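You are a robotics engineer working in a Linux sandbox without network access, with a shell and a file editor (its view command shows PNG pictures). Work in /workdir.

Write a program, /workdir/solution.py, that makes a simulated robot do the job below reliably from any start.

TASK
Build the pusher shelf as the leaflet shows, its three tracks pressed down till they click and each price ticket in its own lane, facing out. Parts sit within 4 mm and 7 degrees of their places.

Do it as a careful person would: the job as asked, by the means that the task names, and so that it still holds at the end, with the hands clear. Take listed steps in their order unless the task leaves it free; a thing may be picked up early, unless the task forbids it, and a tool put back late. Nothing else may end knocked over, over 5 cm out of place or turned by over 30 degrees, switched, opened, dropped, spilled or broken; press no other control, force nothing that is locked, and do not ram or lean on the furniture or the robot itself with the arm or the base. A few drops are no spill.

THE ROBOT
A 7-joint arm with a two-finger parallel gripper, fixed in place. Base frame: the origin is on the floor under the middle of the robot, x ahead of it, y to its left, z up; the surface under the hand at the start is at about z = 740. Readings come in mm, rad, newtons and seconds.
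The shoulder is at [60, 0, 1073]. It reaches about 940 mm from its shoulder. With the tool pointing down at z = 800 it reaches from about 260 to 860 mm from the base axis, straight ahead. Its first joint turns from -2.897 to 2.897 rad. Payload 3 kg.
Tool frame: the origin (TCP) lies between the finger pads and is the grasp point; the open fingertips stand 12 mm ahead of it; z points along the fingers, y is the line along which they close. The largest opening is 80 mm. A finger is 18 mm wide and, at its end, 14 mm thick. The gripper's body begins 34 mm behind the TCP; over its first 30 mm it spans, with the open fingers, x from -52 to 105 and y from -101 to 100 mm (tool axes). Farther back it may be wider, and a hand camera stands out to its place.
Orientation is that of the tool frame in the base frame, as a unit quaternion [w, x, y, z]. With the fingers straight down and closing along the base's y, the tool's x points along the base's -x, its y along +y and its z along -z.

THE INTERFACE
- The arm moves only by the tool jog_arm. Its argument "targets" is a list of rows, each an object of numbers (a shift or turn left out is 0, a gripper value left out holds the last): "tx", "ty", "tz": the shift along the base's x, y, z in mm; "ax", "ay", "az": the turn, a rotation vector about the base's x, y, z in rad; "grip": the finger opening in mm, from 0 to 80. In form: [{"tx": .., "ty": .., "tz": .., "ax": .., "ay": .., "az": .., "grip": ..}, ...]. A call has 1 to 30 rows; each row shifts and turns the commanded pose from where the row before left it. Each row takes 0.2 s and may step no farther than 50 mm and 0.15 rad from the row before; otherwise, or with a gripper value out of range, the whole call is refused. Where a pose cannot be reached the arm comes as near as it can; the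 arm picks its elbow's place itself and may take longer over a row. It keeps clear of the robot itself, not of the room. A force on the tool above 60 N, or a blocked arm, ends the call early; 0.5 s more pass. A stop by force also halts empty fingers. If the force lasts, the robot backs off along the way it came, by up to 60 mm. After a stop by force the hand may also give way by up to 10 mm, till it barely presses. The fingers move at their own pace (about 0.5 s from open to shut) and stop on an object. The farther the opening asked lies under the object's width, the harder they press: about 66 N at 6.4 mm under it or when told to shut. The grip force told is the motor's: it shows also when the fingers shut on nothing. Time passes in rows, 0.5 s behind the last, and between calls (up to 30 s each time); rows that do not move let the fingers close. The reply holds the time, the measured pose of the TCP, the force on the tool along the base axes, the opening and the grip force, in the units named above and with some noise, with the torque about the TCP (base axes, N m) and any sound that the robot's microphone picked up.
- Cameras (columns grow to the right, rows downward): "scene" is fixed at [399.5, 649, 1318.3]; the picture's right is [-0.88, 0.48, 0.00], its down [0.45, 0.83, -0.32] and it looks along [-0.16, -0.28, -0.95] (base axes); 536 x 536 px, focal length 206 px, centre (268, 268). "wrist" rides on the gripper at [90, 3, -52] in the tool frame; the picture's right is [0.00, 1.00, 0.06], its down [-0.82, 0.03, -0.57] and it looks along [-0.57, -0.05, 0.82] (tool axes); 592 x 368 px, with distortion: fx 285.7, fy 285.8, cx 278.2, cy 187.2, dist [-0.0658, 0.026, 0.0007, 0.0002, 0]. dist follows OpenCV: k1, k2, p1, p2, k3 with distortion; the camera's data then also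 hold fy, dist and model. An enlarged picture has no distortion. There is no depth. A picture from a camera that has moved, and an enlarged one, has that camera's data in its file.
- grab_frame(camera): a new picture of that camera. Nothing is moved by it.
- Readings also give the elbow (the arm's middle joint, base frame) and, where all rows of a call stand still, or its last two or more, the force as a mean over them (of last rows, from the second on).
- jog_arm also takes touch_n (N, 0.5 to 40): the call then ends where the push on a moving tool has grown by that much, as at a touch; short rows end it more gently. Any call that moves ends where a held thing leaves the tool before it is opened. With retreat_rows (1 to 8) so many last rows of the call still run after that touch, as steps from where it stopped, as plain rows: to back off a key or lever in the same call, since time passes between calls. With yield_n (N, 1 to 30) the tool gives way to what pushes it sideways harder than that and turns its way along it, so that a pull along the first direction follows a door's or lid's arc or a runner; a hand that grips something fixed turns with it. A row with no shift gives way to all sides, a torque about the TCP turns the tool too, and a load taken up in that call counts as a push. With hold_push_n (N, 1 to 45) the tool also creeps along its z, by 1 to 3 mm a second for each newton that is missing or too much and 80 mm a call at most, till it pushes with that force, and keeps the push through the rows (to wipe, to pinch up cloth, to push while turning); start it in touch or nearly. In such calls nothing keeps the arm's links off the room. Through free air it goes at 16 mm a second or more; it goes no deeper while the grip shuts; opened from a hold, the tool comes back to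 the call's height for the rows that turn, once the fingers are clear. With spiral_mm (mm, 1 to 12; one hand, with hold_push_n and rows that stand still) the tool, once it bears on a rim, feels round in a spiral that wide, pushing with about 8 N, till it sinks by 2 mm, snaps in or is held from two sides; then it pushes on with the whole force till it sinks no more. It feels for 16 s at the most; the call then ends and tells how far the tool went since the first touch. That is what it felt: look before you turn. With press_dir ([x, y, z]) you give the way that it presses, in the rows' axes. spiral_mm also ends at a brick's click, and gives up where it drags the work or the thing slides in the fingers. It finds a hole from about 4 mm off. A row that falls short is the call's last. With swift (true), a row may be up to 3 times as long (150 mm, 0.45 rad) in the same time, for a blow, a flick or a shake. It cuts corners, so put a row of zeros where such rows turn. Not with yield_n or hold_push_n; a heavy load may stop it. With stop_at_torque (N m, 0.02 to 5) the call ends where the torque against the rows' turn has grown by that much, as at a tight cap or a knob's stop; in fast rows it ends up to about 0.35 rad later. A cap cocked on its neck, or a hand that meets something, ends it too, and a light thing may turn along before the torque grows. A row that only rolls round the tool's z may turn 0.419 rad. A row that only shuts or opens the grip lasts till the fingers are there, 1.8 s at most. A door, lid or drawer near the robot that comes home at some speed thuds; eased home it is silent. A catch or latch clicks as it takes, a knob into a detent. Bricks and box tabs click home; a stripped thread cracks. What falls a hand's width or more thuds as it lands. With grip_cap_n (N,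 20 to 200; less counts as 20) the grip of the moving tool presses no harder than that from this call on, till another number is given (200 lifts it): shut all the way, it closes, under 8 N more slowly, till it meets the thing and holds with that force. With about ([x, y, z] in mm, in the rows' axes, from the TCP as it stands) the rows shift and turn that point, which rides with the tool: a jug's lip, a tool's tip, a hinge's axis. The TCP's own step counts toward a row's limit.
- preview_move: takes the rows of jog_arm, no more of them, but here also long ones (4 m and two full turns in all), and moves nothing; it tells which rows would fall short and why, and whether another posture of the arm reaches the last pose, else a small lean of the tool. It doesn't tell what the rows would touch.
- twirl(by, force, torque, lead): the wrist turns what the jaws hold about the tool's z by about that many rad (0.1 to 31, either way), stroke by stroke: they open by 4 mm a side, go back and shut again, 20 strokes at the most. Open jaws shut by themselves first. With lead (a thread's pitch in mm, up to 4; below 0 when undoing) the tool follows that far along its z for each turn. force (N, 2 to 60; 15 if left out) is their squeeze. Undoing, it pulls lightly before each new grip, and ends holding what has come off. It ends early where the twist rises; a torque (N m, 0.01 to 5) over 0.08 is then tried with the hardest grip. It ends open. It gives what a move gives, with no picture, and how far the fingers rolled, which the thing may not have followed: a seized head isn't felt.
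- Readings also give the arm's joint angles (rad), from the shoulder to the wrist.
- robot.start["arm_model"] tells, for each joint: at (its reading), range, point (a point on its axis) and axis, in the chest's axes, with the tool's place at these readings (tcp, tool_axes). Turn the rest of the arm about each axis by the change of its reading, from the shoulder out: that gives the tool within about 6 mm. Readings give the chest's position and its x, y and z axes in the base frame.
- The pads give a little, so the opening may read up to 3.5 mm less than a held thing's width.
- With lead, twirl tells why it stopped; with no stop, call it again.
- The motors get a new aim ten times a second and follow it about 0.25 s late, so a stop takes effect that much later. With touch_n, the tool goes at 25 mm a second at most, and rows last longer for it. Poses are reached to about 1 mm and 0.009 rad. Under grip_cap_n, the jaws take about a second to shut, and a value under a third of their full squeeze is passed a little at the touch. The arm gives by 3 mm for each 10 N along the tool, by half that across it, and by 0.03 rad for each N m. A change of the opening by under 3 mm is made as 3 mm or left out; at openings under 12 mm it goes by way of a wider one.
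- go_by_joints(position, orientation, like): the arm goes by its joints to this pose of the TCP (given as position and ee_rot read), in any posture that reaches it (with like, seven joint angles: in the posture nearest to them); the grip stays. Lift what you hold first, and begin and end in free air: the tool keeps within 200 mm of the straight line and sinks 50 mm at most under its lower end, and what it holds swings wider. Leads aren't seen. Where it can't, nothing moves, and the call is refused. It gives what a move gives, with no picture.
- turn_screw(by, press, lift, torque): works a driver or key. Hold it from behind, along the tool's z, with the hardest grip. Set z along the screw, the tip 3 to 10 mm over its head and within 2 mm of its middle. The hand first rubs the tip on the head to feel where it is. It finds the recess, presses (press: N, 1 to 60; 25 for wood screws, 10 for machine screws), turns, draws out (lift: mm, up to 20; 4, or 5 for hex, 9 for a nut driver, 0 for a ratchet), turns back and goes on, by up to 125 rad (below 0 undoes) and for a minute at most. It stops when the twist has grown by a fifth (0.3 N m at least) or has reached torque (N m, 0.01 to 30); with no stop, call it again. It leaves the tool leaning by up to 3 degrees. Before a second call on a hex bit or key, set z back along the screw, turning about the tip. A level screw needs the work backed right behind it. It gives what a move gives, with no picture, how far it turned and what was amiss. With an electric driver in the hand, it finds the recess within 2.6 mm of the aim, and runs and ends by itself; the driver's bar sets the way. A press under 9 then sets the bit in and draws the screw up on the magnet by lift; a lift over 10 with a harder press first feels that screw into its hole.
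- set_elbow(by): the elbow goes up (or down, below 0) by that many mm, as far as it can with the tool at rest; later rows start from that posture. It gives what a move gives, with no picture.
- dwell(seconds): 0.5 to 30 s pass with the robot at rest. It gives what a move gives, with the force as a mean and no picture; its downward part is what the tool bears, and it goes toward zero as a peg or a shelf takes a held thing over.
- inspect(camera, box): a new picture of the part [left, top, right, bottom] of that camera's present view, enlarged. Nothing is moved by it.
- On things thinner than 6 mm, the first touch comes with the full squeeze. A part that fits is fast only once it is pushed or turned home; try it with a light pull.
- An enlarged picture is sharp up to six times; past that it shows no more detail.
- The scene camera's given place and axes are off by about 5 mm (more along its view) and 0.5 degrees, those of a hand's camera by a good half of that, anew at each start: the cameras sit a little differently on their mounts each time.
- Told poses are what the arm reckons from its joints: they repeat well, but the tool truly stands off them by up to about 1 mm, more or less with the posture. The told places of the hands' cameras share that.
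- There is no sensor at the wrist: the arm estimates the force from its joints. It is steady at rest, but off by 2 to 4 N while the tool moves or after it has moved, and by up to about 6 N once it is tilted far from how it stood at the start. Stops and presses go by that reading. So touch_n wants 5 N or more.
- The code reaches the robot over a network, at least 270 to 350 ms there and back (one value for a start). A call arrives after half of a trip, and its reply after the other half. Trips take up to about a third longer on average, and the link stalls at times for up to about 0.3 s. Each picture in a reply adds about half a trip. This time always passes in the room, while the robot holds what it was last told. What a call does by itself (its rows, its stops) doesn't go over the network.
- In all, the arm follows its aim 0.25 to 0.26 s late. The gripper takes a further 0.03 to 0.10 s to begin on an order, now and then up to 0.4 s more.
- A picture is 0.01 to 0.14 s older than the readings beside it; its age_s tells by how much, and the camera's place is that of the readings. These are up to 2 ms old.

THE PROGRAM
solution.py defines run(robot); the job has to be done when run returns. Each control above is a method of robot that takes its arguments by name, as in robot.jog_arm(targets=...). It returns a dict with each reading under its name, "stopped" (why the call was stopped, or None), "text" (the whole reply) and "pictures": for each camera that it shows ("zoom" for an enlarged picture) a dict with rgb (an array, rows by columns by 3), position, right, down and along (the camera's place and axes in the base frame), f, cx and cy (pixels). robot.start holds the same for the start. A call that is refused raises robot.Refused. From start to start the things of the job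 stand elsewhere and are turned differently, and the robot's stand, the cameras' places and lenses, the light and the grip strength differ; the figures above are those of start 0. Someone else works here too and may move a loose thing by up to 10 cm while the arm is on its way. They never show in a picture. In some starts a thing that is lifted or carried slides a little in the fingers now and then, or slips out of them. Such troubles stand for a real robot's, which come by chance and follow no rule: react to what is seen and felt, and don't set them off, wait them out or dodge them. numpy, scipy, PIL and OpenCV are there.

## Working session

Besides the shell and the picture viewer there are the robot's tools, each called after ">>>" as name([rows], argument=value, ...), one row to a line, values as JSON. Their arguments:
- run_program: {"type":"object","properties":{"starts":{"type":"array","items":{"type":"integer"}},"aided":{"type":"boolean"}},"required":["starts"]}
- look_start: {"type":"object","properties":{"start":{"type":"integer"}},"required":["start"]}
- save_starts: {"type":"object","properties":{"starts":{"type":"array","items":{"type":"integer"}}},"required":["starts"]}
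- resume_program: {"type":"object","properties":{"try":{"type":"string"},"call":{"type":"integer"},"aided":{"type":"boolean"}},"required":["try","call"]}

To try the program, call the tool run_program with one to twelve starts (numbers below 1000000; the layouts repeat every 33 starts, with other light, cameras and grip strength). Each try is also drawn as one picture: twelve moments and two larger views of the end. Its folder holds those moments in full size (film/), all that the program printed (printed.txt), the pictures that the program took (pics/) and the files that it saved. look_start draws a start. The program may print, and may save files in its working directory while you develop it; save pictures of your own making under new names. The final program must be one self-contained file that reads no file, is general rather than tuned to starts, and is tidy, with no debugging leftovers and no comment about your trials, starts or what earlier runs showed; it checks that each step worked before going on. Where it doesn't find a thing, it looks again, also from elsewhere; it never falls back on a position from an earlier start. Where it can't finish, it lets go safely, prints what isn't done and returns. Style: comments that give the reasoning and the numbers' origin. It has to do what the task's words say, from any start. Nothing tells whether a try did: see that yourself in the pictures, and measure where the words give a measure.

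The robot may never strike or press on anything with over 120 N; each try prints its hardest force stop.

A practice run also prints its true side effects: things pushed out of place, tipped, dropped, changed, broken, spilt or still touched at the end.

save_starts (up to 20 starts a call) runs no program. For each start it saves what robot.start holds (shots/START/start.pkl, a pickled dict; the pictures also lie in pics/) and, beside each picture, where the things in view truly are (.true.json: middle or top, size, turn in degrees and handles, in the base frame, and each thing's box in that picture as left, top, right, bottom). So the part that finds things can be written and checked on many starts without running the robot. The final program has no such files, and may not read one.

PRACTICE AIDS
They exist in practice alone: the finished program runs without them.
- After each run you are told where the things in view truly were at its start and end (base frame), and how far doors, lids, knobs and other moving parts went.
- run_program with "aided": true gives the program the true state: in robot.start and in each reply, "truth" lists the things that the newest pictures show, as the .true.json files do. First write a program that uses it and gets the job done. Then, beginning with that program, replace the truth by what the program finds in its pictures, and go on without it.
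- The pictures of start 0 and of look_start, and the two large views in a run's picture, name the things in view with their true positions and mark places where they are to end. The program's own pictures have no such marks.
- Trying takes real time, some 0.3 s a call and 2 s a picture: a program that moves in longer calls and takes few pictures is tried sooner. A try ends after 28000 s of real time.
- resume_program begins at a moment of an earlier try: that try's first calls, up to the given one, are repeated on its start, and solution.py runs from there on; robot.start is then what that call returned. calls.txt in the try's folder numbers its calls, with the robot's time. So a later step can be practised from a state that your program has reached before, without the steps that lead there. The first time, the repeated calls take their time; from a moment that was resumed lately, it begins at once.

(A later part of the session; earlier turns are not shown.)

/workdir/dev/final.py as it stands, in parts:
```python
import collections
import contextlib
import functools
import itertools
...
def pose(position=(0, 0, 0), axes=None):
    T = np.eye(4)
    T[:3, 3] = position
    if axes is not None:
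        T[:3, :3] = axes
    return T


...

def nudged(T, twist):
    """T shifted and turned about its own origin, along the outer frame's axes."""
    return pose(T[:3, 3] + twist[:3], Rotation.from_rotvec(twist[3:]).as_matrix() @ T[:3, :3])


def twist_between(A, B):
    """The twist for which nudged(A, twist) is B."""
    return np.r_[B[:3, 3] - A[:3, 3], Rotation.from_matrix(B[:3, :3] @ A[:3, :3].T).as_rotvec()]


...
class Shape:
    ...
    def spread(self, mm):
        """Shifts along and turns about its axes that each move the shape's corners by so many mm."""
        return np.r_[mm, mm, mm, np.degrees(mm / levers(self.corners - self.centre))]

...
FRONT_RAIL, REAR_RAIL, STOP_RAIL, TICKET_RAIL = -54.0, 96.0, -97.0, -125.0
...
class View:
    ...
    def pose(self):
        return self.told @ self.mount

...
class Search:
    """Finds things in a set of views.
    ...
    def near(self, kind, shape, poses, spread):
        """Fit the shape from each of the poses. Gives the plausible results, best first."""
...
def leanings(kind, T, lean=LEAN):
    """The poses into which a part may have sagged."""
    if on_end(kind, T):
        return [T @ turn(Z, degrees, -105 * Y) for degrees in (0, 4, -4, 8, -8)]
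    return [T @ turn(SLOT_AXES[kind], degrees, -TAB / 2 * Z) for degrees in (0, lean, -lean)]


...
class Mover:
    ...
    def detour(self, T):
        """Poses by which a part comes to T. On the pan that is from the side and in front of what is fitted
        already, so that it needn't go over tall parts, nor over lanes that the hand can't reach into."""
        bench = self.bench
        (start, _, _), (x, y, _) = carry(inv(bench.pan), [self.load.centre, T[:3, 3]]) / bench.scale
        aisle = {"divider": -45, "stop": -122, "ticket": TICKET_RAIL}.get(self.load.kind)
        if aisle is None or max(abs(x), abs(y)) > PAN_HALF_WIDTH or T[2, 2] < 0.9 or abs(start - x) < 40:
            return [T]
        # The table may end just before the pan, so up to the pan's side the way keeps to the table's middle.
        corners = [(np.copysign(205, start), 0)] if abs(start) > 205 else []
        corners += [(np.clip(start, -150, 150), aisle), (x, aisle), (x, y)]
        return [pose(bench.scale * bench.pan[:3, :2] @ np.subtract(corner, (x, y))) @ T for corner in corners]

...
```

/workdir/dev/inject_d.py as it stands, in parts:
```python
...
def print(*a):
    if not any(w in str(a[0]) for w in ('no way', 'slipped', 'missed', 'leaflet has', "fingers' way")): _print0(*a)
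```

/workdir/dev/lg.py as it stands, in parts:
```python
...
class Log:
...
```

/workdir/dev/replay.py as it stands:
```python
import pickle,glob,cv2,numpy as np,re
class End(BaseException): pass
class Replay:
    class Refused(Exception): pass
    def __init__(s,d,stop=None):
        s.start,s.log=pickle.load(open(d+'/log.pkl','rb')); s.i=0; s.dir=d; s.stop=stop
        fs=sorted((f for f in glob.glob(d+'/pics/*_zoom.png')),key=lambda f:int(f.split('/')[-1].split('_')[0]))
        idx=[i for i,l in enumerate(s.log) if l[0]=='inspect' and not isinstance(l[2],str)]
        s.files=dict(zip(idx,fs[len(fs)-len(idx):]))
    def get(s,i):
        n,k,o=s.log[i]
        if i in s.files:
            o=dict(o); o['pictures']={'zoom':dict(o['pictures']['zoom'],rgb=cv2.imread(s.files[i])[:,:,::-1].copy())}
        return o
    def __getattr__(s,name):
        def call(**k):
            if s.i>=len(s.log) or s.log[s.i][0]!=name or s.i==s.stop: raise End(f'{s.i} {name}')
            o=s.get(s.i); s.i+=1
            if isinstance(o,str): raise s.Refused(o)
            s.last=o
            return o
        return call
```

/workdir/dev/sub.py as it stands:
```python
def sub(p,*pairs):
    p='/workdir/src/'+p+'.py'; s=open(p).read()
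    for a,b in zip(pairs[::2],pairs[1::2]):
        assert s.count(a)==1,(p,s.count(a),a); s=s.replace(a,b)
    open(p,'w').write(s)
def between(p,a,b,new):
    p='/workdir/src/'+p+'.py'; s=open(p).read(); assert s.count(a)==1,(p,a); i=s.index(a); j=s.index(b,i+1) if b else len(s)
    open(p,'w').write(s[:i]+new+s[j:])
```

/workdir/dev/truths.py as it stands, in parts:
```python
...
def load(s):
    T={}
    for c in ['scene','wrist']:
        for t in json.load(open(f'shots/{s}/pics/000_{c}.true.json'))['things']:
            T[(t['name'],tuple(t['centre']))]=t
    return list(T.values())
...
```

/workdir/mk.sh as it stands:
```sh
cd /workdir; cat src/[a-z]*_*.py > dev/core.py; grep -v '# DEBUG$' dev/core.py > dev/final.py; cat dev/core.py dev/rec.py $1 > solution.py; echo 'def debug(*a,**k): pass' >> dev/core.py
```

```bash
cd /workdir; cat src/d1_pan.py src/d2_search.py | grep -v '# DEBUG$'
```

```text
def guess_pan(view, height):
    """Where the pan's pattern of white rails on black best matches a picture: (score, pose, scale)."""
    step = 4.0
    patterns = {}
    for scale in (0.92, 0.97, 1.02, 1.08):
        x, y = np.meshgrid(*[np.arange(-31, 32) * step / scale] * 2)
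        white = np.any([abs(y - rail) < RAIL_HALF_WIDTHS[rail] for rail in (FRONT_RAIL, REAR_RAIL, STOP_RAIL)], 0)
        slots = np.any([(abs(x - lane) < 7) & (abs(y - rail) < 12) for lane in LANES for rail in (FRONT_RAIL, REAR_RAIL)], 0)
        patterns[scale] = cv2.GaussianBlur((white & ~slots).astype(np.float32), (0, 0), 0.8)
    x, y = np.meshgrid(*[np.arange(-1000, 1001, step)] * 2)
    grid = np.dstack([x, y, np.full_like(x, height)])
    grey = view.rgb.mean(2)
    # A little grain, so that a blank patch cannot correlate by chance.
    grain = np.random.default_rng(0).normal(0, 12, x.shape).astype(np.float32)
    found = []
    for yaw in range(0, 360, 5):
        pixels = view.project(carry(turn(Z, yaw), grid))
        flat = np.where(view.inside(pixels), sample(grey, pixels), 128) + grain
        for scale, pattern in patterns.items():
            _, score, _, (column, row) = cv2.minMaxLoc(cv2.matchTemplate(flat, pattern, cv2.TM_CCOEFF_NORMED))
            found.append((score, turn(Z, yaw) @ pose(grid[row + 31, column + 31]), scale))
    return max(found, key=lambda f: f[0])


def light_on(pan, scale, views):
    """The brightness of red, green and blue, from the pan's floor: a neutral dark grey, 62 in usual light."""
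    floor = carry(pan, scale * np.array(list(itertools.product(range(-100, 101, 20), range(-10, 51, 10), [-RAIL_HEIGHT]))))
    seen = np.vstack([sample(cv2.blur(view.rgb, (5, 5)), view.project(floor[view.sees(floor)])) for view in views])
    return np.median(seen, 0) / 62


def calibrate(views, pan, scale, mount):
    """Solve the pan's pose and scale together with how the hand's camera really sits.

    The hand has turned, tilted and come nearer between the views, so an error of
    the camera's mount shows as a pan that seems to move or to grow. Each view is
    first fitted by itself to pair the edges, then all pairs are adjusted at once.
    """
    def unpack(x):
        mount[:] = from_twist(x[5:11])
        return pose(x[:3]) @ turn(Z, x[3]), x[4]

    def misfits(x):
        T, size = unpack(x)
        # The arm's own error, a few tenths of a mm, is free to differ from view to view.
        slack = x[11:].reshape(-1, 3)
        edges = [trust * np.sum((view.project(carry(T, size * points) + loose) - pixels) * across, 1)
                 for (view, points, pixels, across, trust), loose in zip(pairs, slack)]
        return np.concatenate([*edges, x[5:11] / mount_error, slack.ravel() / 0.25])

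    mount_error = np.array([2.5, 2.5, 7, 0.004, 0.004, 0.004])      # as the robot's data sheet gives it
    x = np.r_[pan[:3, 3], heading(pan[:, 0]), scale, np.zeros(6 + 3 * len(views))]
    for spread in ((7, 7, 14, 0.4, 0.4, 1.5), (5, 5, 8, 0.3, 0.3, 1), (3, 3, 3, 0.2, 0.2, 0.5)):
        pan, scale = unpack(x)
        shape, pairs = pan_shape(scale), []
        for view in views:
            seen = fit(shape, pan, [view], spread)
            scan = EdgeScan(shape, seen.pose, view, 0)
            still = np.zeros(len(scan.middle))
            offsets, agreement = match_edges(still, scan.offsets, scan.strengths, still + 2)
            pairs.append((view, carry(inv(seen.pose), scan.middle) / scale, scan.pixel + offsets[:, None] * scan.across,
                          scan.across, 2 * np.sqrt(agreement * scan.weight) * (seen.quality > 0.45)))
        x = least_squares(misfits, x, x_scale="jac", max_nfev=12).x
    return unpack(x)


# ----------------------------------------------------------------------------
# Searching for a thing that may be anywhere, in any pose
# ----------------------------------------------------------------------------

WORK_RADIUS = 800.0     # all of the kit lies this near the pan
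FAINT, CLEAR = 0.08, 0.17       # evidence for each piece of edge: real parts have 0.1 to 0.35, chance up to 0.16

Sighting = collections.namedtuple("Sighting", "shape pose evidence clearness")


def ranked(sightings):
    """Best first, without those that run through a better one."""
    kept = []
    for one in sorted(sightings, key=lambda sighting: -sighting.evidence):
        if all(norm(carry(one.pose, one.shape.centre) - carry(other.pose, other.shape.centre)) > 20
               and gap(one[:2], other[:2], 0) > -1.5 for other in kept):
            kept.append(one)
    return kept


class Remainder:
    """What is left of a view once the things already known are accounted for.

    Its maps tell how much an edge at a pixel speaks for a new thing: nothing where
    a known thing explains it, little where edges are so dense that one lies there
    by chance, and less than nothing where there is none.
    """

    def __init__(self, view, known, printed):
        self.view = view
        depth = np.full(view.rgb.shape[:2], np.inf, np.float32)
        explained = np.zeros(view.edge_maps.shape, np.uint8)
        for body in [*view.screens, *printed]:
            explained[:, self._cover(depth, *body)] = 1
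        for body in known:
            self._cover(depth, *body)
        self.depth = cv2.dilate(depth, np.ones((3, 3))) + 4
        for shape, T in known + [(shape.bare, T) for shape, T in known if shape.marked]:
            ends = visible_edges(shape, T, view.eye)[0][:, :2]
            for a, b in view.project(ends[self._locate(carry(inv(view.pose), ends.mean(1)))[1]]):
                for k in direction_of(b - a) + np.arange(-1, 2):
                    cv2.line(explained[k % DIRECTIONS], *np.rint([4 * a, 4 * b]).astype(int).tolist(), 1, 3, shift=2)
        self.coarse, self.fine = (np.array([self._worth(*maps, size) for maps in zip(view.edge_maps, explained)]) for size in (7, 3))
        ends = view.segments
        columns, rows = np.clip(np.rint(np.linspace(ends[:, 0], ends[:, 1], 9)), 0, view.size - 1).astype(int).T
        self.segments = ends[explained[direction_of(ends[:, 1] - ends[:, 0])[:, None], rows, columns].mean(1) < 0.7]

    def _cover(self, depth, shape, T):
        """Enter a body into the depth picture, and return the pixels that it covers."""
        view, covered = self.view, np.zeros(depth.shape, bool)
        for solid, planes in zip(shape.solids, shape.planes):
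            outline = np.rint(view.project(carry(T, solid))).astype(np.int32)
            if abs(outline).max() < 9000:
                rows, columns = np.nonzero(cv2.fillConvexPoly(np.zeros(depth.shape, np.uint8), cv2.convexHull(outline), 1))
                heights = planes[:, :3] @ carry(inv(T), view.eye) + planes[:, 3]
                closing = -view.rays(np.c_[columns, rows] + 0.0) @ T[:3, :3] @ planes[:, :3].T
                hits = (np.maximum(heights, 0) / np.maximum(closing, 1e-6)).max(1)
                depth[rows, columns] = np.minimum(depth[rows, columns], hits)
                covered[rows, columns] = True
        return covered

    @staticmethod
    def _worth(edges, explained, size):
        near = cv2.dilate(edges, cv2.getStructuringElement(cv2.MORPH_ELLIPSE, (size, size)))
        worth = cv2.addWeighted(near, 1, cv2.blur(near, (21, 21)), -0.5, -30, dtype=cv2.CV_8S)
        return np.where(explained, (worth + 2) // 5, worth)

    def _locate(self, local):
        """For points in the camera's frame: the flat index of their pixel, and whether they show."""
        view, z = self.view, local[..., 2]
        zoom = view.f / np.maximum(z, 1)
        column, row = ((local[..., k] * zoom + float(view.centre[k] + 0.5)).astype(np.int32) for k in (0, 1))
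        inside = (z > 1) & (column > 1) & (row > 1) & (column < view.size[0] - 2) & (row < view.size[1] - 2)
        index = (row * int(view.size[0]) + column) * inside
        return index, inside & (z < self.depth.take(index))

    def edges_at(self, local, along, maps):
        """The worth of edges at these points and directions (camera's frame), and which of them show."""
        index, shown = self._locate(local)
        direction = direction_of(along[..., :2] * local[..., 2:] - local[..., :2] * along[..., 2:])
        return (maps.take(index + direction * self.depth.size) * shown).astype(np.float32) / 100, shown

    def evidence(self, edges, poses, fine):
        """For each pose, the summed worth of a shape's edge pieces, and how many of them show."""
        M = (inv(self.view.pose) @ poses).astype(np.float32)
        turns, origins = M[:, :3, :3].transpose(0, 2, 1), M[:, None, :3, 3]
        a, b, n1, n2 = edges.astype(np.float32).transpose(1, 0, 2)
        eyes = -(origins @ M[:, :3, :3])[:, 0]
        face1, face2 = (eyes @ n.T > np.sum(a * n, 1) for n in (n1, n2))
        weight = ((face1 != face2) + np.float32(0.5) * (face1 & face2 & (np.sum(n1 * n2, 1) < 0.5))) * np.minimum(norm(b - a) / 8, 1)
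        worth, shown = self.edges_at((a + b) / 2 @ turns + origins, (b - a) @ turns, self.fine if fine else self.coarse)
        return np.sum(worth * weight, 1), np.sum(shown * weight, 1)

    def paint(self, poses, points, colours, side):
        """For each pose, how many of the points have one of the colours, and how many show."""
        M = (inv(self.view.pose) @ poses).astype(np.float32)
        index, shown = self._locate(points.astype(np.float32) @ M[:, :3, :3].transpose(0, 2, 1) + M[:, None, :3, 3])
        shown &= np.sum(M[:, :3, :3] @ side * M[:, :3, 3], 1, keepdims=True) <= 0
        return np.sum(shown & (self.view.colours.take(index) & colours > 0), 1), shown.sum(1)


class Search:
    """Finds things in a set of views.

    Straight edges that nothing known explains are located in space; a shape is
    laid along them with each of its own edges; the poses that the pictures bear
    out best are fitted.
    """

    def __init__(self, views, bench, but=None):
        self.views, self.bench, self.but = views, bench, but
        self.known = bench.bodies(but)
        self.remainders = [Remainder(view, self.known, bench.fixtures["leaflet"]) for view in views]

    def support(self, lines):
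        """How well lines in space agree with all views."""
        total = 0
        for remainder in self.remainders:
            ends = carry(inv(remainder.view.pose), lines).astype(np.float32)
            points = np.linspace(ends[..., 0, :], ends[..., 1, :], 9)[1:-1]
            total = total + remainder.edges_at(points, ends[..., 1, :] - ends[..., 0, :], remainder.fine)[0].mean(0)
        return total

    def best_lines(self, lines, count):
        """The best supported of the lines, without doubles."""
        merit = self.support(lines) * np.sqrt(norm(lines[:, 1] - lines[:, 0]))
        lines, kept = lines[np.argsort(-merit)[:np.sum(merit > 0)]], []
        while len(lines) and len(kept) < count:
            kept.append(lines[0])
            along, ends = lines[0, 1] - lines[0, 0], lines - lines[0].mean(0)
            lines = lines[(norm(np.cross(ends, unit(along))).max(1) > 2.5) | (abs(ends @ unit(along)).max(1) > norm(along) / 2 + 10)]
        return np.reshape(kept, (-1, 2, 3))

    def level_lines(self, heights):
        """Lines in space, taking the views' segments to be level at one of the heights."""
        lines = []
        for remainder, height in itertools.product(self.remainders, heights):
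            eye, rays = remainder.view.eye, remainder.view.rays(remainder.segments)
            rays = rays[rays[..., 2].max(1) < -0.1]
            lines.append(eye + rays * (height - eye[2]) / rays[..., 2:])
        return np.vstack(lines)

    def free_lines(self):
        """Lines in space, from all pairs of segments that can be the same edge in two views."""
        lines = [np.zeros((0, 2, 3))]
        for one, other in itertools.combinations(self.remainders, 2):
            a, b = one.view.rays(one.segments), other.view.rays(other.segments)
            base = other.view.eye - one.view.eye
            planes_a, planes_b = unit(np.cross(a[:, 0], a[:, 1])), unit(np.cross(b[:, 0], b[:, 1]))
            # Planes that cross at under 8 degrees tell too little about the depth.
            i, j = np.nonzero(abs(planes_a @ planes_b.T) < 0.99)
            with np.errstate(divide="ignore", invalid="ignore"):
                p = a[i] * (planes_b[j] @ base)[:, None, None] / (a[i] @ planes_b[j, :, None])
                q = base - b[j] * (planes_a[i] @ base)[:, None, None] / (b[j] @ planes_a[i, :, None])
                along, length = unit(p[:, 1] - p[:, 0]), norm(p[:, 1] - p[:, 0])
                span = ((q - p[:, :1]) @ along[..., None])[..., 0]
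                shared = np.clip(span, 0, length[:, None])
                alike = np.ptp(shared, axis=1) > 0.35 * np.maximum(length, np.ptp(span, axis=1))
                lines.append((one.view.eye + p[:, :1] + shared[..., None] * along[:, None])[alike])
        lines = np.vstack(lines)
        heights = lines[..., 2] - self.bench.table
        return lines[(heights.min(1) > -3) & (heights.max(1) < 260)]     # a divider on end is the tallest

    def paint(self, paints, scale, poses):
        """For each pose, the least share of points that show the right colour, over the thing's paints."""
        shares = []
        for points, colours, side, bare in paints:
            hits, shown = np.sum([r.paint(poses, scale * points, colours, side) for r in self.remainders], 0)
            # A paint that shows from one side only has the benefit of the doubt.
            shares.append((hits / bare + (0.7 if side.any() else 0.4)) / (shown + 1))
        return np.min(shares, 0)

    def evidence(self, edges, poses, fine=False):
        chunks = np.array_split(poses, len(poses) * len(edges) // 100000 + 1)
        return np.hstack([np.sum([r.evidence(edges, chunk, fine) for r in self.remainders], 0) for chunk in chunks])

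    def merit(self, kind, shape, poses):
        evidence, shown = self.evidence(shape.edges, poses)
        return evidence - 0.25 * shown * np.maximum(0.8 - self.paint(PAINTS[kind], shape.scale, poses), 0)

    def best_poses(self, kind, shape, poses, count):
        """The most promising of the poses, without doubles."""
        poses = poses[np.argsort(-self.merit(kind, shape, poses))]
        corners = shape.corners[::3] @ poses[:, :3, :3].transpose(0, 2, 1) + poses[:, None, :3, 3]
        left, kept = np.arange(len(poses)), []
        while len(left) and len(kept) < count:
            kept.append(left[0])
            left = left[norm(corners[left] - corners[left[0]]).max(1) > 9]
        return poses[kept]

    def shaken(self, kind, shape, poses, spread):
        """Each pose moved to the best of an ever narrower cloud round it."""
        clouds = np.random.default_rng(0).normal(0, np.r_[spread[:3], np.radians(spread[3:])], (4, 30, 6))
        clouds[:, 0] = 0
        for twists, share in zip(clouds, (1, 0.7, 0.5, 0.3)):
            cloud = poses[:, None] @ [pose(shape.centre) @ from_twist(share * t) @ pose(-shape.centre) for t in twists]
            best = self.merit(kind, shape, cloud.reshape(-1, 4, 4)).reshape(-1, len(twists)).argmax(1)
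            poses = cloud[np.arange(len(poses)), best]
        return poses

    def sift(self, kind, shape, poses, spread, count):
        """Narrow many rough poses down to a few, by ever dearer tests, and fit these."""
        chunks = np.array_split(poses, len(poses) // 20000 + 1)
        poses = np.vstack([chunk[self.paint(PAINTS[kind][:1], shape.scale, chunk) > 0.5] for chunk in chunks])
        poses = poses[np.argsort(-self.evidence(shape.edges[::3], poses)[0])[:4000]]
        centres = poses[:, :3, :3] @ shape.centre + poses[:, :3, 3]
        poses = poses[np.all([other.distance(carry(inv(T), centres)) > 0 for other, T in self.known], 0)]
        poses = self.shaken(kind, shape, self.best_poses(kind, shape, poses, 12 * count), spread)
        return self.near(kind, shape, self.best_poses(kind, shape, poses, count), spread)

    def is_possible(self, kind, shape, T):
        """A real thing has its colours, runs through nothing else, rests on something, and isn't a known one over again."""
        return (self.paint(PAINTS[kind], shape.scale, T[None]) > 0.5
                and self.bench.room((shape.bare, T), self.but, 0) > -3.5 and self.bench.room((shape, T), self.but, 5) < 5
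                and not any(other is shape and norm(carry(T, shape.centre) - carry(P, shape.centre)) < 15
                            and abs(np.diag(inv(T) @ P)).min() > 0.9 for other, P in self.known))

    def is_steady(self, shape, T):
        """Whether a thing lies on a face or leans on something."""
        return abs(T[2, :3]).max() > 0.99 or any(gap((shape, T), other, 5) < 5 for other in self.known)

    def near(self, kind, shape, poses, spread):
        """Fit the shape from each of the poses. Gives the plausible results, best first."""
        found = []
        for guess in poses:
            T = fit(shape, guess, self.views, spread, self.known).pose
            (evidence,), (shown,) = self.evidence(shape.edges, T[None], fine=True)
            clearness = evidence / max(shown, 10)
            if clearness > FAINT and self.is_possible(kind, shape, T) and (clearness > CLEAR or self.is_steady(shape, T)):
                found.append(Sighting(shape, T, evidence, clearness))
        return ranked(found)

    def standing(self, kind, shape, heights, count):
        """Sightings of a thing that stands on the table, with level edges at these heights."""
        lines = self.level_lines(self.bench.table + heights)
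        lines = lines[(norm(lines[:, 1] - lines[:, 0]) > 60) & (norm(lines - self.bench.pan[:3, 3]).max(1) < WORK_RADIUS)]
        poses = poses_along(shape, self.best_lines(lines, 150), [0])
        poses = poses[(poses[:, 2, 2] > 0.999) & (abs(poses[:, 2, 3] - self.bench.table) < 1)]
        return self.sift(kind, shape, poses, (5, 5, 0.5, 0.05, 0.05, 1), count)

    def seated(self, kind):
        """Sightings of parts in the slots of the rack or the holders."""
        shape = self.bench.shapes[kind]
        # Plates look alike from both sides, and have some degrees of play in their holders.
        yaws, play = ((0, 180), 0.5) if SLOTS[kind][0] == "rack" else ((0,), 3)
        poses = np.reshape([leanings(kind, T @ turn(Z, yaw)) for T in self.bench.slots(kind) for yaw in yaws], (-1, 4, 4))
        return self.near(kind, shape, poses[self.paint(PAINTS[kind], shape.scale, poses) > 0.4], (2, 2, 1, 1, 0.5, play))

    def anywhere(self, kind, middle, radius):
        """Sightings of a part that lies in any way within so many mm of a point."""
        shape, lines = self.bench.shapes[kind], self.free_lines
        lengths = norm(lines[:, 1] - lines[:, 0]) / shape.radius
        lines = lines[(lengths > 0.4) & (lengths < 2.1) & (norm(lines.mean(1) - middle) < radius)]
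        poses = poses_along(shape, self.best_lines(lines, 25 + radius / 8), range(0, 360, 15))
        lowest = (poses[:, 2, :3] @ shape.corners.T.astype(np.float32)).min(1) + poses[:, 2, 3] - self.bench.table
        return self.sift(kind, shape, poses[lowest > -6], shape.spread(3), 8)


def on_end(kind, T):
    return kind == "divider" and T[2, 1] > 0.5


def leanings(kind, T, lean=LEAN):
    """The poses into which a part may have sagged."""
    if on_end(kind, T):
        return [T @ turn(Z, degrees, -105 * Y) for degrees in (0, 4, -4, 8, -8)]
    return [T @ turn(SLOT_AXES[kind], degrees, -TAB / 2 * Z) for degrees in (0, lean, -lean)]


def frames_along(origins, directions, up):
    """Frames with x along the directions and z as near to `up` as can be."""
    x = unit(directions)
    y = unit(np.cross(up, x))
    frames = np.tile(np.eye(4), (len(x), 1, 1))
    frames[:, :3] = np.stack([x, y, np.cross(x, y), origins], 2)
    return frames


def poses_along(shape, lines, rolls):
    """All poses that lay a long edge of the shape on one of the lines, rolled about it by any of the angles."""
    lines = np.vstack([lines, lines[:, ::-1]])
    frames, lengths = frames_along(lines[:, 0], lines[:, 1] - lines[:, 0], Z), norm(lines[:, 1] - lines[:, 0])
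    rolled = np.array([turn(X, roll) for roll in rolls])
    poses = [np.zeros((0, 4, 4), np.float32)]
    for a, b, _, _ in (edge for solid in shape.solids for edge in hull_edges(solid)):
        edge = norm(b - a)
        back = inv(frames_along([a], [b - a], Z if abs(b - a)[2] < 0.9 * edge else X)[0])
        for frame, length in zip(frames, lengths):
            # A line may be only a piece of the edge: it can lie anywhere along it.
            if edge > 30 and max(0.25 * edge, 18) < length < edge + 14:
                slides = [shift(-slide) @ back for slide in np.linspace(0, edge - length, int(abs(edge - length) / 7) + 2)]
                poses.append(((frame @ rolled)[:, None] @ slides).reshape(-1, 4, 4).astype(np.float32))
    return np.vstack(poses)
```

```bash
cd /workdir; cat > /tmp/e.py <<'E'
from sub import *
sub('a_geom','''def nudged(T, twist):
    """T shifted and turned about its own origin, along the outer frame's axes."""
    return pose(T[:3, 3] + twist[:3], Rotation.from_rotvec(twist[3:]).as_matrix() @ T[:3, :3])


''','',
'''    """The twist for which nudged(A, twist) is B."""''','''    """The shift, and the turn about its own origin, that take A to B; both along the outer frame's axes."""''',
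'''import collections
import contextlib
''','''"""Builds the pusher shelf in the leaflet's order: tracks, paddles, dividers, stops, tickets.

Everything is found by fitting the kit's shapes to the edges in pictures from the
hand's camera, which is first calibrated on the pan. Each part then goes round the
same loop: look at it, plan the cheapest chain of grasps that brings it to its place,
carry out the first leg of that, and look again, until it is seen to sit right.
So a part that has slipped, fallen or been moved is dealt with like any other.
"""

import collections
import contextlib
''')
sub('g_move','''        (start, _, _), (x, y, _) = carry''','''        (start, _, _), (x, y, _) = carry''',
'''        aisle = {"divider": -45, "stop": -122, "ticket": TICKET_RAIL}.get(self.load.kind)
''','''        # On these lines a divider passes before the paddles, a stop before the dividers, a ticket before the stops.
        aisle = {"divider": -45, "stop": -122, "ticket": TICKET_RAIL}.get(self.load.kind)
''')
E
cd dev; PYTHONPATH=. python /tmp/e.py; cd ..; sh mk.sh; cp dev/final.py solution.py; python /tmp/chk.py; awk 'length>136{print NR": "$0}' solution.py; python - <<'E'
import re
s=open('/workdir/solution.py').read()
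print([s[:m.start()].count('\n') for m in re.finditer(r'\n{4,}',s)],[ (s[:m.start()].count('\n'),m.group(1)) for m in re.finditer(r'[^\n]\n\n?((?:def|class) \w+|# ---)',s) if not s[:m.start()+1].split('\n')[-1].startswith(('#','@'))])
compile(s,'s','exec')
E
```

```text
unused def run
attrs set()
2171 145 3
1214:                 add((0, side * thickness / 2, z), -side * Y, X, width, depth, 2.5 - depth / 8 + abs(z / top - 0.6), (12, 23, 29, 41, 45, 48, 55))
1794:         for distance, angles in ((400, [(-90, 0), (0, -15), (90, 0), (150, 15)]), (540, [(60, 15), (-30, 20)]), (270, [(-60, 10), (30, 15)])):
1985:                 found = Search(views, self.bench, other).near(other.kind, other.shape, leanings(other.kind, other.pose), other.shape.spread(1.5))
[] [(19, '# ---')]
```

```bash
cd /workdir; cat > /tmp/e.py <<'E'
from sub import *
sub('f_plan','''abs(z / top - 0.6), (12, 23, 29, 41, 45, 48, 55))''','''abs(z / top - 0.6),
                    (12, 23, 29, 41, 45, 48, 55))''')
sub('h_look','''(540, [(60, 15), (-30, 20)]), (270,''','''(540, [(60, 15), (-30, 20)]),
                                 (270,''',
'''                found = Search(views, self.bench, other).near(other.kind, other.shape, leanings(other.kind, other.pose), other.shape.spread(1.5))
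''','''                search = Search(views, self.bench, other)
                found = search.near(other.kind, other.shape, leanings(other.kind, other.pose), other.shape.spread(1.5))
''')
E
cd dev; PYTHONPATH=. python /tmp/e.py; cd ..; sh mk.sh; cp dev/final.py solution.py; python /tmp/chk.py
```

```text
unused def run
attrs set()
2174 136 0
```

>>> run_program(starts=[240,241,242,243,244,245])

```text
start 240: the program ran to its end; ended at 1422 s after 637 calls; force stops 0; side effects: none; picture: runs/026_start240/film.png
truly, at the start (base frame, mm): lane divider middle [296.0, 567.0, 797.0], turned 146.0 degrees; lane divider middle [268.0, 586.0, 797.0], turned 146.0 degrees; lane divider middle [239.0, 605.0, 797.0], turned 146.0 degrees; lane divider middle [211.0, 624.0, 797.0], turned 146.0 degrees; pusher paddle middle [595.0, 313.0, 788.0], turned 150.0 degrees; pusher paddle middle [672.0, 276.0, 788.0], turned 154.0 degrees; pusher paddle middle [749.0, 238.0, 788.0], turned 154.0 degrees; lane stop middle [517.0, 237.0, 783.0], turned 137.0 degrees; lane stop middle [579.0, 179.0, 783.0], turned 137.0 degrees; lane stop middle [642.0, 121.0, 783.0], turned 137.0 degrees; chuck price ticket middle [481.0, 80.0, 775.0], turned 148.0 degrees; lean price ticket middle [554.0, 35.0, 775.0], turned 148.0 degrees; round price ticket middle [408.0, 126.0, 775.0], turned 145.0 degrees; pusher track middle [171.0, 651.0, 770.0], turned 146.0 degrees; pusher track middle [127.0, 681.0, 770.0], turned 146.0 degrees; pusher track middle [85.0, 757.0, 765.0], turned 146.0 degrees
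truly, at the end (base frame, mm): lane divider middle [473.0, 317.0, 801.0], turned -42.0 degrees; lane divider middle [412.0, 371.0, 801.0], turned -42.0 degrees; lane divider middle [351.0, 425.0, 801.0], turned -42.0 degrees; lane divider middle [290.0, 479.0, 801.0], turned -42.0 degrees; pusher paddle middle [366.0, 503.0, 815.0], turned 138.0 degrees; pusher paddle middle [427.0, 449.0, 815.0], turned 138.0 degrees; pusher paddle middle [487.0, 394.0, 815.0], turned -42.0 degrees; lane stop middle [244.0, 367.0, 787.0], turned -42.0 degrees; lane stop middle [305.0, 312.0, 787.0], turned -42.0 degrees; lane stop middle [367.0, 258.0, 787.0], turned 138.0 degrees; chuck price ticket middle [226.0, 347.0, 779.0], turned -42.0 degrees; lean price ticket middle [287.0, 292.0, 779.0], turned -42.0 degrees; round price ticket middle [348.0, 238.0, 779.0], turned -41.0 degrees; pusher track middle [321.0, 452.0, 774.0], turned -42.0 degrees; pusher track middle [382.0, 398.0, 774.0], turned -42.0 degrees; pusher track middle [442.0, 344.0, 774.0], turned -42.0 degrees
The leaflet has the tickets, from the left: red, green, blue
track: it slipped out of the fingers
The shelf is built.

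start 241: the program ran to its end; ended at 2619 s after 1113 calls; force stops 2, the hardest at 64 N; side effects: none; picture: runs/026_start241/film.png
truly, at the start (base frame, mm): lane divider middle [657.0, 397.0, 794.0], turned 115.0 degrees; lane divider middle [642.0, 430.0, 794.0], turned 115.0 degrees; lane divider middle [626.0, 463.0, 794.0], turned 115.0 degrees; lane divider middle [611.0, 496.0, 794.0], turned 115.0 degrees; pusher paddle middle [573.0, -68.0, 785.0], turned 102.0 degrees; pusher paddle middle [601.0, -155.0, 785.0], turned 108.0 degrees; pusher paddle middle [629.0, -242.0, 785.0], turned 108.0 degrees; lane stop middle [777.0, -46.0, 779.0], turned 93.0 degrees; lane stop middle [782.0, -137.0, 779.0], turned 93.0 degrees; lane stop middle [788.0, -228.0, 779.0], turned 93.0 degrees; chuck price ticket middle [696.0, -157.0, 771.0], turned 101.0 degrees; lean price ticket middle [713.0, -247.0, 771.0], turned 101.0 degrees; round price ticket middle [679.0, -68.0, 771.0], turned 101.0 degrees; pusher track middle [589.0, 543.0, 765.0], turned 115.0 degrees; pusher track middle [565.0, 594.0, 765.0], turned 115.0 degrees; pusher track middle [489.0, 694.0, 753.0], turned -71.0 degrees
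truly, at the end (base frame, mm): lane divider middle [638.0, 319.0, 798.0], turned -79.0 degrees; lane divider middle [689.0, 64.0, 798.0], turned -79.0 degrees; lane divider middle [672.0, 149.0, 798.0], turned -79.0 degrees; lane divider middle [655.0, 234.0, 798.0], turned -79.0 degrees; pusher paddle middle [718.0, 291.0, 813.0], turned -79.0 degrees; pusher paddle middle [734.0, 205.0, 813.0], turned -78.0 degrees; pusher paddle middle [752.0, 121.0, 813.0], turned -79.0 degrees; lane stop middle [544.0, 167.0, 783.0], turned 101.0 degrees; lane stop middle [527.0, 253.0, 783.0], turned 101.0 degrees; lane stop middle [561.0, 82.0, 783.0], turned 101.0 degrees; chuck price ticket middle [498.0, 246.0, 775.0], turned -79.0 degrees; lean price ticket middle [516.0, 161.0, 775.0], turned -79.0 degrees; round price ticket middle [533.0, 76.0, 775.0], turned -79.0 degrees; pusher track middle [663.0, 191.0, 770.0], turned -79.0 degrees; pusher track middle [646.0, 276.0, 770.0], turned -79.0 degrees; pusher track middle [680.0, 106.0, 770.0], turned -79.0 degrees
The leaflet has the tickets, from the left: red, green, blue
divider: it slipped out of the fingers
divider: it slipped in the fingers
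divider: the hand has no way to bring it to its place
stop: it slipped out of the fingers
stop: the hand has no way to bring it to its place
The shelf is built.

start 242: the program ran to its end; ended at 1193 s after 543 calls; force stops 0; side effects: none; picture: runs/026_start242/film.png
truly, at the start (base frame, mm): lane divider middle [603.0, 406.0, 786.0], turned 114.0 degrees; lane divider middle [589.0, 438.0, 786.0], turned 114.0 degrees; lane divider middle [575.0, 469.0, 786.0], turned 114.0 degrees; lane divider middle [562.0, 501.0, 786.0], turned 114.0 degrees; pusher paddle middle [605.0, -49.0, 777.0], turned -76.0 degrees; pusher paddle middle [617.0, -135.0, 777.0], turned 98.0 degrees; pusher paddle middle [630.0, -221.0, 777.0], turned 98.0 degrees; lane stop middle [504.0, -61.0, 772.0], turned 98.0 degrees; lane stop middle [517.0, -147.0, 772.0], turned 98.0 degrees; lane stop middle [529.0, -233.0, 772.0], turned 98.0 degrees; chuck price ticket middle [715.0, -77.0, 764.0], turned -74.0 degrees; round price ticket middle [738.0, -161.0, 764.0], turned -74.0 degrees; lean price ticket middle [762.0, -244.0, 764.0], turned 106.0 degrees; pusher track middle [542.0, 546.0, 759.0], turned 114.0 degrees; pusher track middle [520.0, 596.0, 759.0], turned 114.0 degrees; pusher track middle [452.0, 655.0, 753.0], turned 114.0 degrees
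truly, at the end (base frame, mm): lane divider middle [656.0, 76.0, 790.0], turned -73.0 degrees; lane divider middle [632.0, 155.0, 790.0], turned -73.0 degrees; lane divider middle [607.0, 234.0, 790.0], turned -73.0 degrees; lane divider middle [582.0, 313.0, 790.0], turned -73.0 degrees; pusher paddle middle [660.0, 294.0, 804.0], turned 107.0 degrees; pusher paddle middle [685.0, 214.0, 804.0], turned -73.0 degrees; pusher paddle middle [709.0, 136.0, 804.0], turned 107.0 degrees; lane stop middle [483.0, 239.0, 776.0], turned -73.0 degrees; lane stop middle [508.0, 159.0, 776.0], turned -73.0 degrees; lane stop middle [533.0, 81.0, 776.0], turned 108.0 degrees; chuck price ticket middle [457.0, 230.0, 768.0], turned -72.0 degrees; round price ticket middle [482.0, 151.0, 768.0], turned -73.0 degrees; lean price ticket middle [506.0, 72.0, 768.0], turned -73.0 degrees; pusher track middle [619.0, 194.0, 763.0], turned -73.0 degrees; pusher track middle [594.0, 273.0, 763.0], turned -73.0 degrees; pusher track middle [643.0, 115.0, 763.0], turned -73.0 degrees
The leaflet has the tickets, from the left: red, blue, green
The shelf is built.

start 243: the program ran to its end; ended at 1374 s after 613 calls; force stops 3, the hardest at 63 N; side effects: none; picture: runs/026_start243/film.png
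truly, at the start (base frame, mm): lane divider middle [461.0, 554.0, 790.0], turned 125.0 degrees; lane divider middle [442.0, 580.0, 790.0], turned 125.0 degrees; lane divider middle [423.0, 607.0, 790.0], turned 125.0 degrees; lane divider middle [405.0, 633.0, 790.0], turned 125.0 degrees; pusher paddle middle [558.0, 116.0, 781.0], turned 103.0 degrees; pusher paddle middle [577.0, 37.0, 781.0], turned 104.0 degrees; pusher paddle middle [596.0, -43.0, 781.0], turned -78.0 degrees; lane stop middle [678.0, 151.0, 776.0], turned 114.0 degrees; lane stop middle [711.0, 77.0, 776.0], turned 114.0 degrees; lane stop middle [745.0, 2.0, 776.0], turned 114.0 degrees; chuck price ticket middle [805.0, 117.0, 769.0], turned 117.0 degrees; lean price ticket middle [841.0, 44.0, 769.0], turned 117.0 degrees; round price ticket middle [768.0, 190.0, 769.0], turned 120.0 degrees; pusher track middle [378.0, 671.0, 764.0], turned 125.0 degrees; pusher track middle [408.0, 756.0, 764.0], turned -81.0 degrees; pusher track middle [236.0, 774.0, 757.0], turned 126.0 degrees
truly, at the end (base frame, mm): lane divider middle [646.0, 284.0, 793.0], turned -62.0 degrees; lane divider middle [609.0, 353.0, 793.0], turned -62.0 degrees; lane divider middle [572.0, 421.0, 793.0], turned -62.0 degrees; lane divider middle [535.0, 490.0, 793.0], turned -62.0 degrees; pusher paddle middle [610.0, 486.0, 806.0], turned 118.0 degrees; pusher paddle middle [647.0, 418.0, 806.0], turned 117.0 degrees; pusher paddle middle [684.0, 349.0, 806.0], turned -62.0 degrees; lane stop middle [457.0, 404.0, 779.0], turned 118.0 degrees; lane stop middle [494.0, 335.0, 779.0], turned -62.0 degrees; lane stop middle [531.0, 267.0, 779.0], turned 118.0 degrees; chuck price ticket middle [434.0, 392.0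, 772.0], turned -61.0 degrees; lean price ticket middle [470.0, 323.0, 772.0], turned -62.0 degrees; round price ticket middle [507.0, 254.0, 772.0], turned -62.0 degrees; pusher track middle [553.0, 455.0, 768.0], turned -62.0 degrees; pusher track middle [627.0, 318.0, 768.0], turned -62.0 degrees; pusher track middle [590.0, 387.0, 768.0], turned -62.0 degrees
The leaflet has the tickets, from the left: red, green, blue
The shelf is built.

start 244: the program ran to its end; ended at 1351 s after 611 calls; force stops 0; side effects: none; picture: runs/026_start244/film.png
truly, at the start (base frame, mm): lane divider middle [595.0, 312.0, 786.0], turned 85.0 degrees; lane divider middle [598.0, 347.0, 786.0], turned 85.0 degrees; lane divider middle [601.0, 381.0, 786.0], turned 85.0 degrees; lane divider middle [604.0, 416.0, 786.0], turned 85.0 degrees; pusher paddle middle [604.0, -158.0, 776.0], turned 121.0 degrees; pusher paddle middle [649.0, -233.0, 776.0], turned 121.0 degrees; pusher paddle middle [694.0, -309.0, 776.0], turned 121.0 degrees; lane stop middle [505.0, -125.0, 771.0], turned 101.0 degrees; lane stop middle [522.0, -211.0, 771.0], turned 102.0 degrees; lane stop middle [538.0, -297.0, 771.0], turned 101.0 degrees; chuck price ticket middle [377.0, -139.0, 763.0], turned 91.0 degrees; round price ticket middle [378.0, -227.0, 763.0], turned 91.0 degrees; lean price ticket middle [375.0, -52.0, 763.0], turned 91.0 degrees; pusher track middle [609.0, 465.0, 758.0], turned 85.0 degrees; pusher track middle [614.0, 520.0, 758.0], turned 85.0 degrees; pusher track middle [669.0, 604.0, 752.0], turned 85.0 degrees
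truly, at the end (base frame, mm): lane divider middle [589.0, 16.0, 790.0], turned -94.0 degrees; lane divider middle [595.0, 100.0, 790.0], turned -94.0 degrees; lane divider middle [602.0, 183.0, 790.0], turned -94.0 degrees; lane divider middle [608.0, 266.0, 790.0], turned -94.0 degrees; pusher paddle middle [674.0, 219.0, 804.0], turned 86.0 degrees; pusher paddle middle [668.0, 136.0, 804.0], turned 86.0 degrees; pusher paddle middle [661.0, 52.0, 804.0], turned -94.0 degrees; lane stop middle [488.0, 233.0, 775.0], turned 85.0 degrees; lane stop middle [481.0, 150.0, 775.0], turned 86.0 degrees; lane stop middle [475.0, 67.0, 775.0], turned -94.0 degrees; chuck price ticket middle [459.0, 236.0, 767.0], turned -94.0 degrees; round price ticket middle [453.0, 152.0, 767.0], turned -94.0 degrees; lean price ticket middle [447.0, 68.0, 767.0], turned -94.0 degrees; pusher track middle [598.0, 141.0, 762.0], turned -94.0 degrees; pusher track middle [604.0, 224.0, 762.0], turned -94.0 degrees; pusher track middle [592.0, 58.0, 762.0], turned -94.0 degrees
The leaflet has the tickets, from the left: red, blue, green
The shelf is built.

start 245: the program ran to its end; ended at 1256 s after 581 calls; force stops 0; side effects: none; picture: runs/026_start245/film.png
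truly, at the start (base frame, mm): lane divider middle [573.0, 272.0, 797.0], turned 98.0 degrees; lane divider middle [568.0, 308.0, 797.0], turned 98.0 degrees; lane divider middle [563.0, 343.0, 797.0], turned 98.0 degrees; lane divider middle [557.0, 379.0, 797.0], turned 98.0 degrees; pusher paddle middle [367.0, -167.0, 787.0], turned 91.0 degrees; pusher paddle middle [369.0, -258.0, 787.0], turned 91.0 degrees; pusher paddle middle [371.0, -348.0, 787.0], turned 92.0 degrees; lane stop middle [587.0, -178.0, 782.0], turned 112.0 degrees; lane stop middle [621.0, -262.0, 782.0], turned 112.0 degrees; lane stop middle [655.0, -346.0, 782.0], turned 112.0 degrees; chuck price ticket middle [490.0, -252.0, 774.0], turned 110.0 degrees; lean price ticket middle [520.0, -337.0, 774.0], turned 110.0 degrees; round price ticket middle [459.0, -167.0, 774.0], turned 110.0 degrees; pusher track middle [550.0, 430.0, 768.0], turned 98.0 degrees; pusher track middle [542.0, 486.0, 768.0], turned 98.0 degrees; pusher track middle [431.0, 620.0, 756.0], turned -107.0 degrees
truly, at the end (base frame, mm): lane divider middle [504.0, -64.0, 801.0], turned -96.0 degrees; lane divider middle [513.0, 22.0, 801.0], turned -96.0 degrees; lane divider middle [521.0, 108.0, 801.0], turned -96.0 degrees; lane divider middle [530.0, 194.0, 801.0], turned -96.0 degrees; pusher paddle middle [597.0, 144.0, 816.0], turned -96.0 degrees; pusher paddle middle [588.0, 58.0, 816.0], turned -96.0 degrees; pusher paddle middle [580.0, -28.0, 816.0], turned -96.0 degrees; lane stop middle [404.0, 163.0, 786.0], turned 84.0 degrees; lane stop middle [396.0, 77.0, 786.0], turned 84.0 degrees; lane stop middle [387.0, -8.0, 786.0], turned 84.0 degrees; chuck price ticket middle [376.0, 166.0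, 778.0], turned -96.0 degrees; lean price ticket middle [367.0, 80.0, 778.0], turned -96.0 degrees; round price ticket middle [359.0, -6.0, 778.0], turned -96.0 degrees; pusher track middle [516.0, 66.0, 772.0], turned -96.0 degrees; pusher track middle [525.0, 151.0, 772.0], turned -96.0 degrees; pusher track middle [508.0, -20.0, 772.0], turned -96.0 degrees
The leaflet has the tickets, from the left: red, green, blue
The shelf is built.
```

```bash
cd /workdir; for s in 241 243; do echo == $s; awk 'NF>4' runs/026_start$s/calls.txt | head; done; python - <<'E'
import pickle
log=pickle.load(open('runs/024_start234/log.pkl','rb')); ev=pickle.load(open('runs/024_start234/ev.pkl','rb'))
for n,e in enumerate(ev):
    if e['name']=='FORCE': print([(x['name'],x['i']) for x in ev[n-2:n+3]])
E
```

```text
== 241
== 243
[('haul', 547), ('B', 550), ('FORCE', 553), ('lower', 553), ('pan', 560)]
```

View /workdir/runs/026_start241/film.png

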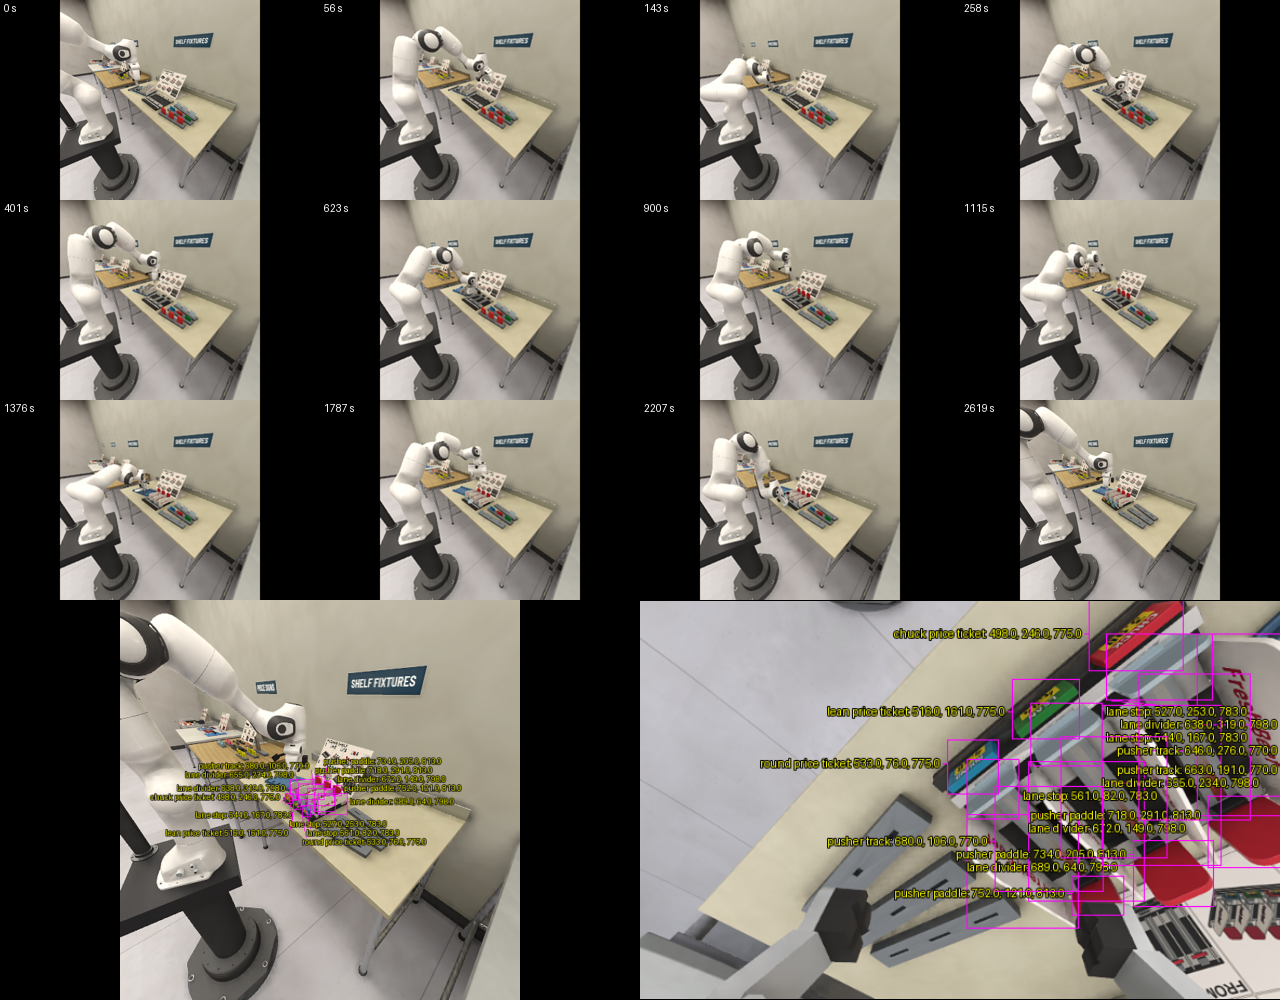

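```bash
cd /workdir; python - <<'E'
import glob,json,numpy as np
from PIL import Image,ImageDraw
fs=sorted(glob.glob('runs/026_start241/pics/*_zoom.png'),key=lambda f:int(f.split('/')[-1].split('_')[0]))
print(len(fs),fs[-1])
out=Image.new('RGB',(1184,736))
for k,f in enumerate(fs[-4:]):
    j=json.load(open(f[:-4]+'.json')); im=Image.open(f).convert('RGB').resize((592,368))
    p=j.get('position') or j; print(f,p)
    ImageDraw.Draw(im).text((5,5),str(np.round(p)),fill=(255,0,255)); out.paste(im,(592*(k%2),368*(k//2)))
out.save('/tmp/a.png')
E
```

```text
284 runs/026_start241/pics/1181_zoom.png
runs/026_start241/pics/1175_zoom.png [504.9, 158.4, 1094.4]
runs/026_start241/pics/1177_zoom.png [636.2, 176.3, 1122.5]
runs/026_start241/pics/1179_zoom.png [601.7, 181.8, 1047.1]
runs/026_start241/pics/1181_zoom.png [426.6, 146.2, 1046.4]
```

View /tmp/a.png

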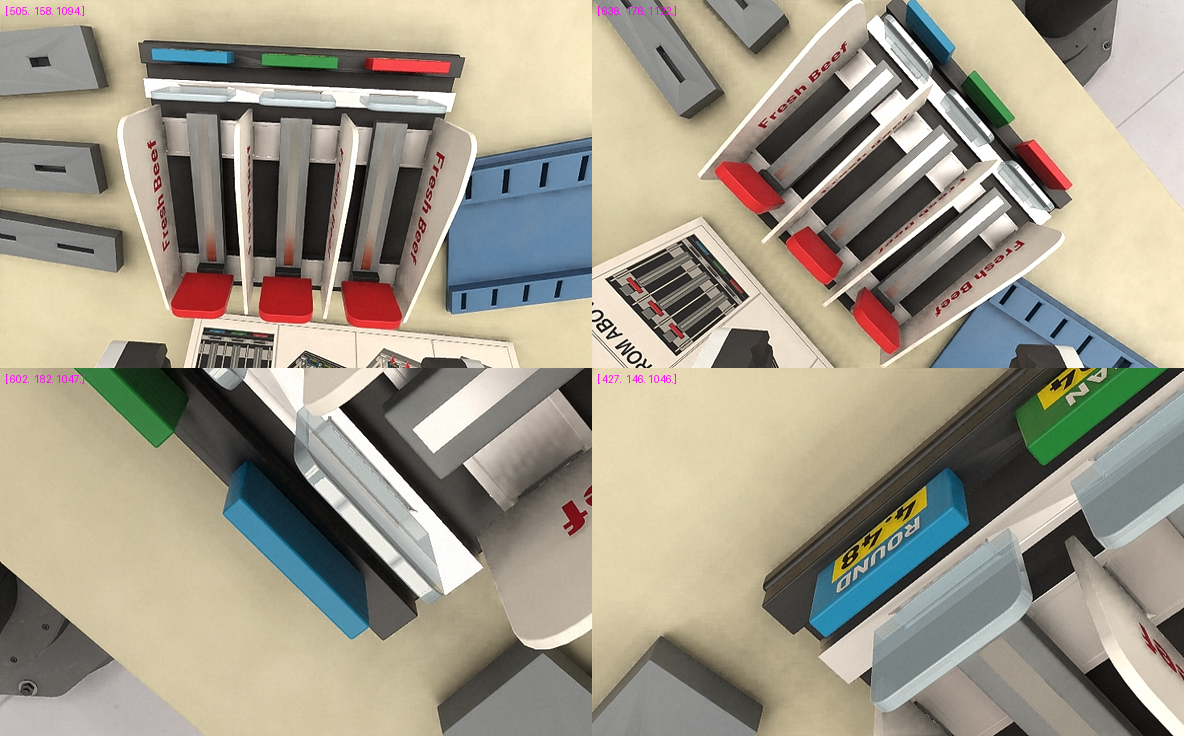

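```bash
cd /workdir; cat > dev/t_tmp.py <<'E'
from lg import *
L=Log('24:234')
print([(e['name'],e.get('load'),e.get('d')) for e in L.ev if 545<e['i']<556])
for i in range(550,556):
    n,a,r=L.log[i]
    if 'position' in r: print(i,n,len(a.get('targets',[])),a.get('touch_n'),r['position'],r['ft_force'],r['gripper_width'],r.get('stopped'))
E
python dev/t_tmp.py; rm dev/t_tmp.py
```

```text
[('A', 'ticket', array([ 0.1,  1.2,  1.8,  0.5,  0.1, -0.1])), ('haul', 'ticket', None), ('B', 'ticket', array([ 0.3, -0.4, -1.8,  0.1,  0.1, -0.1])), ('FORCE', 'ticket', None), ('lower', 'ticket', array([-0.5, -1. , -1.5, -0.1,  0.1, -0.1]))]
550 jog_arm 8 12 [469.0, 160.9, 820.4] [0.7, 3.1, 0.5] 58.8 None
551 jog_arm 1 12 [470.0, 160.8, 818.9] [0.3, 2.1, 1.0] 58.8 None
552 jog_arm 13 18 [468.6, 161.4, 801.8] [0.1, 3.2, 0.2] 58.8 stopped in row 13: the force on the tool passed its limit at 60 N (the readings are from after the stop); the commanded pose is now the measured one
553 jog_arm 1 None [468.7, 161.4, 801.8] [0.7, 3.2, 0.4] 73.8 None
554 jog_arm 6 None [468.5, 160.8, 849.7] [0.9, 2.5, -1.4] 73.8 None
555 jog_arm 2 None [468.4, 161.8, 907.7] [1.3, 0.9, -2.3] 73.8 None
```

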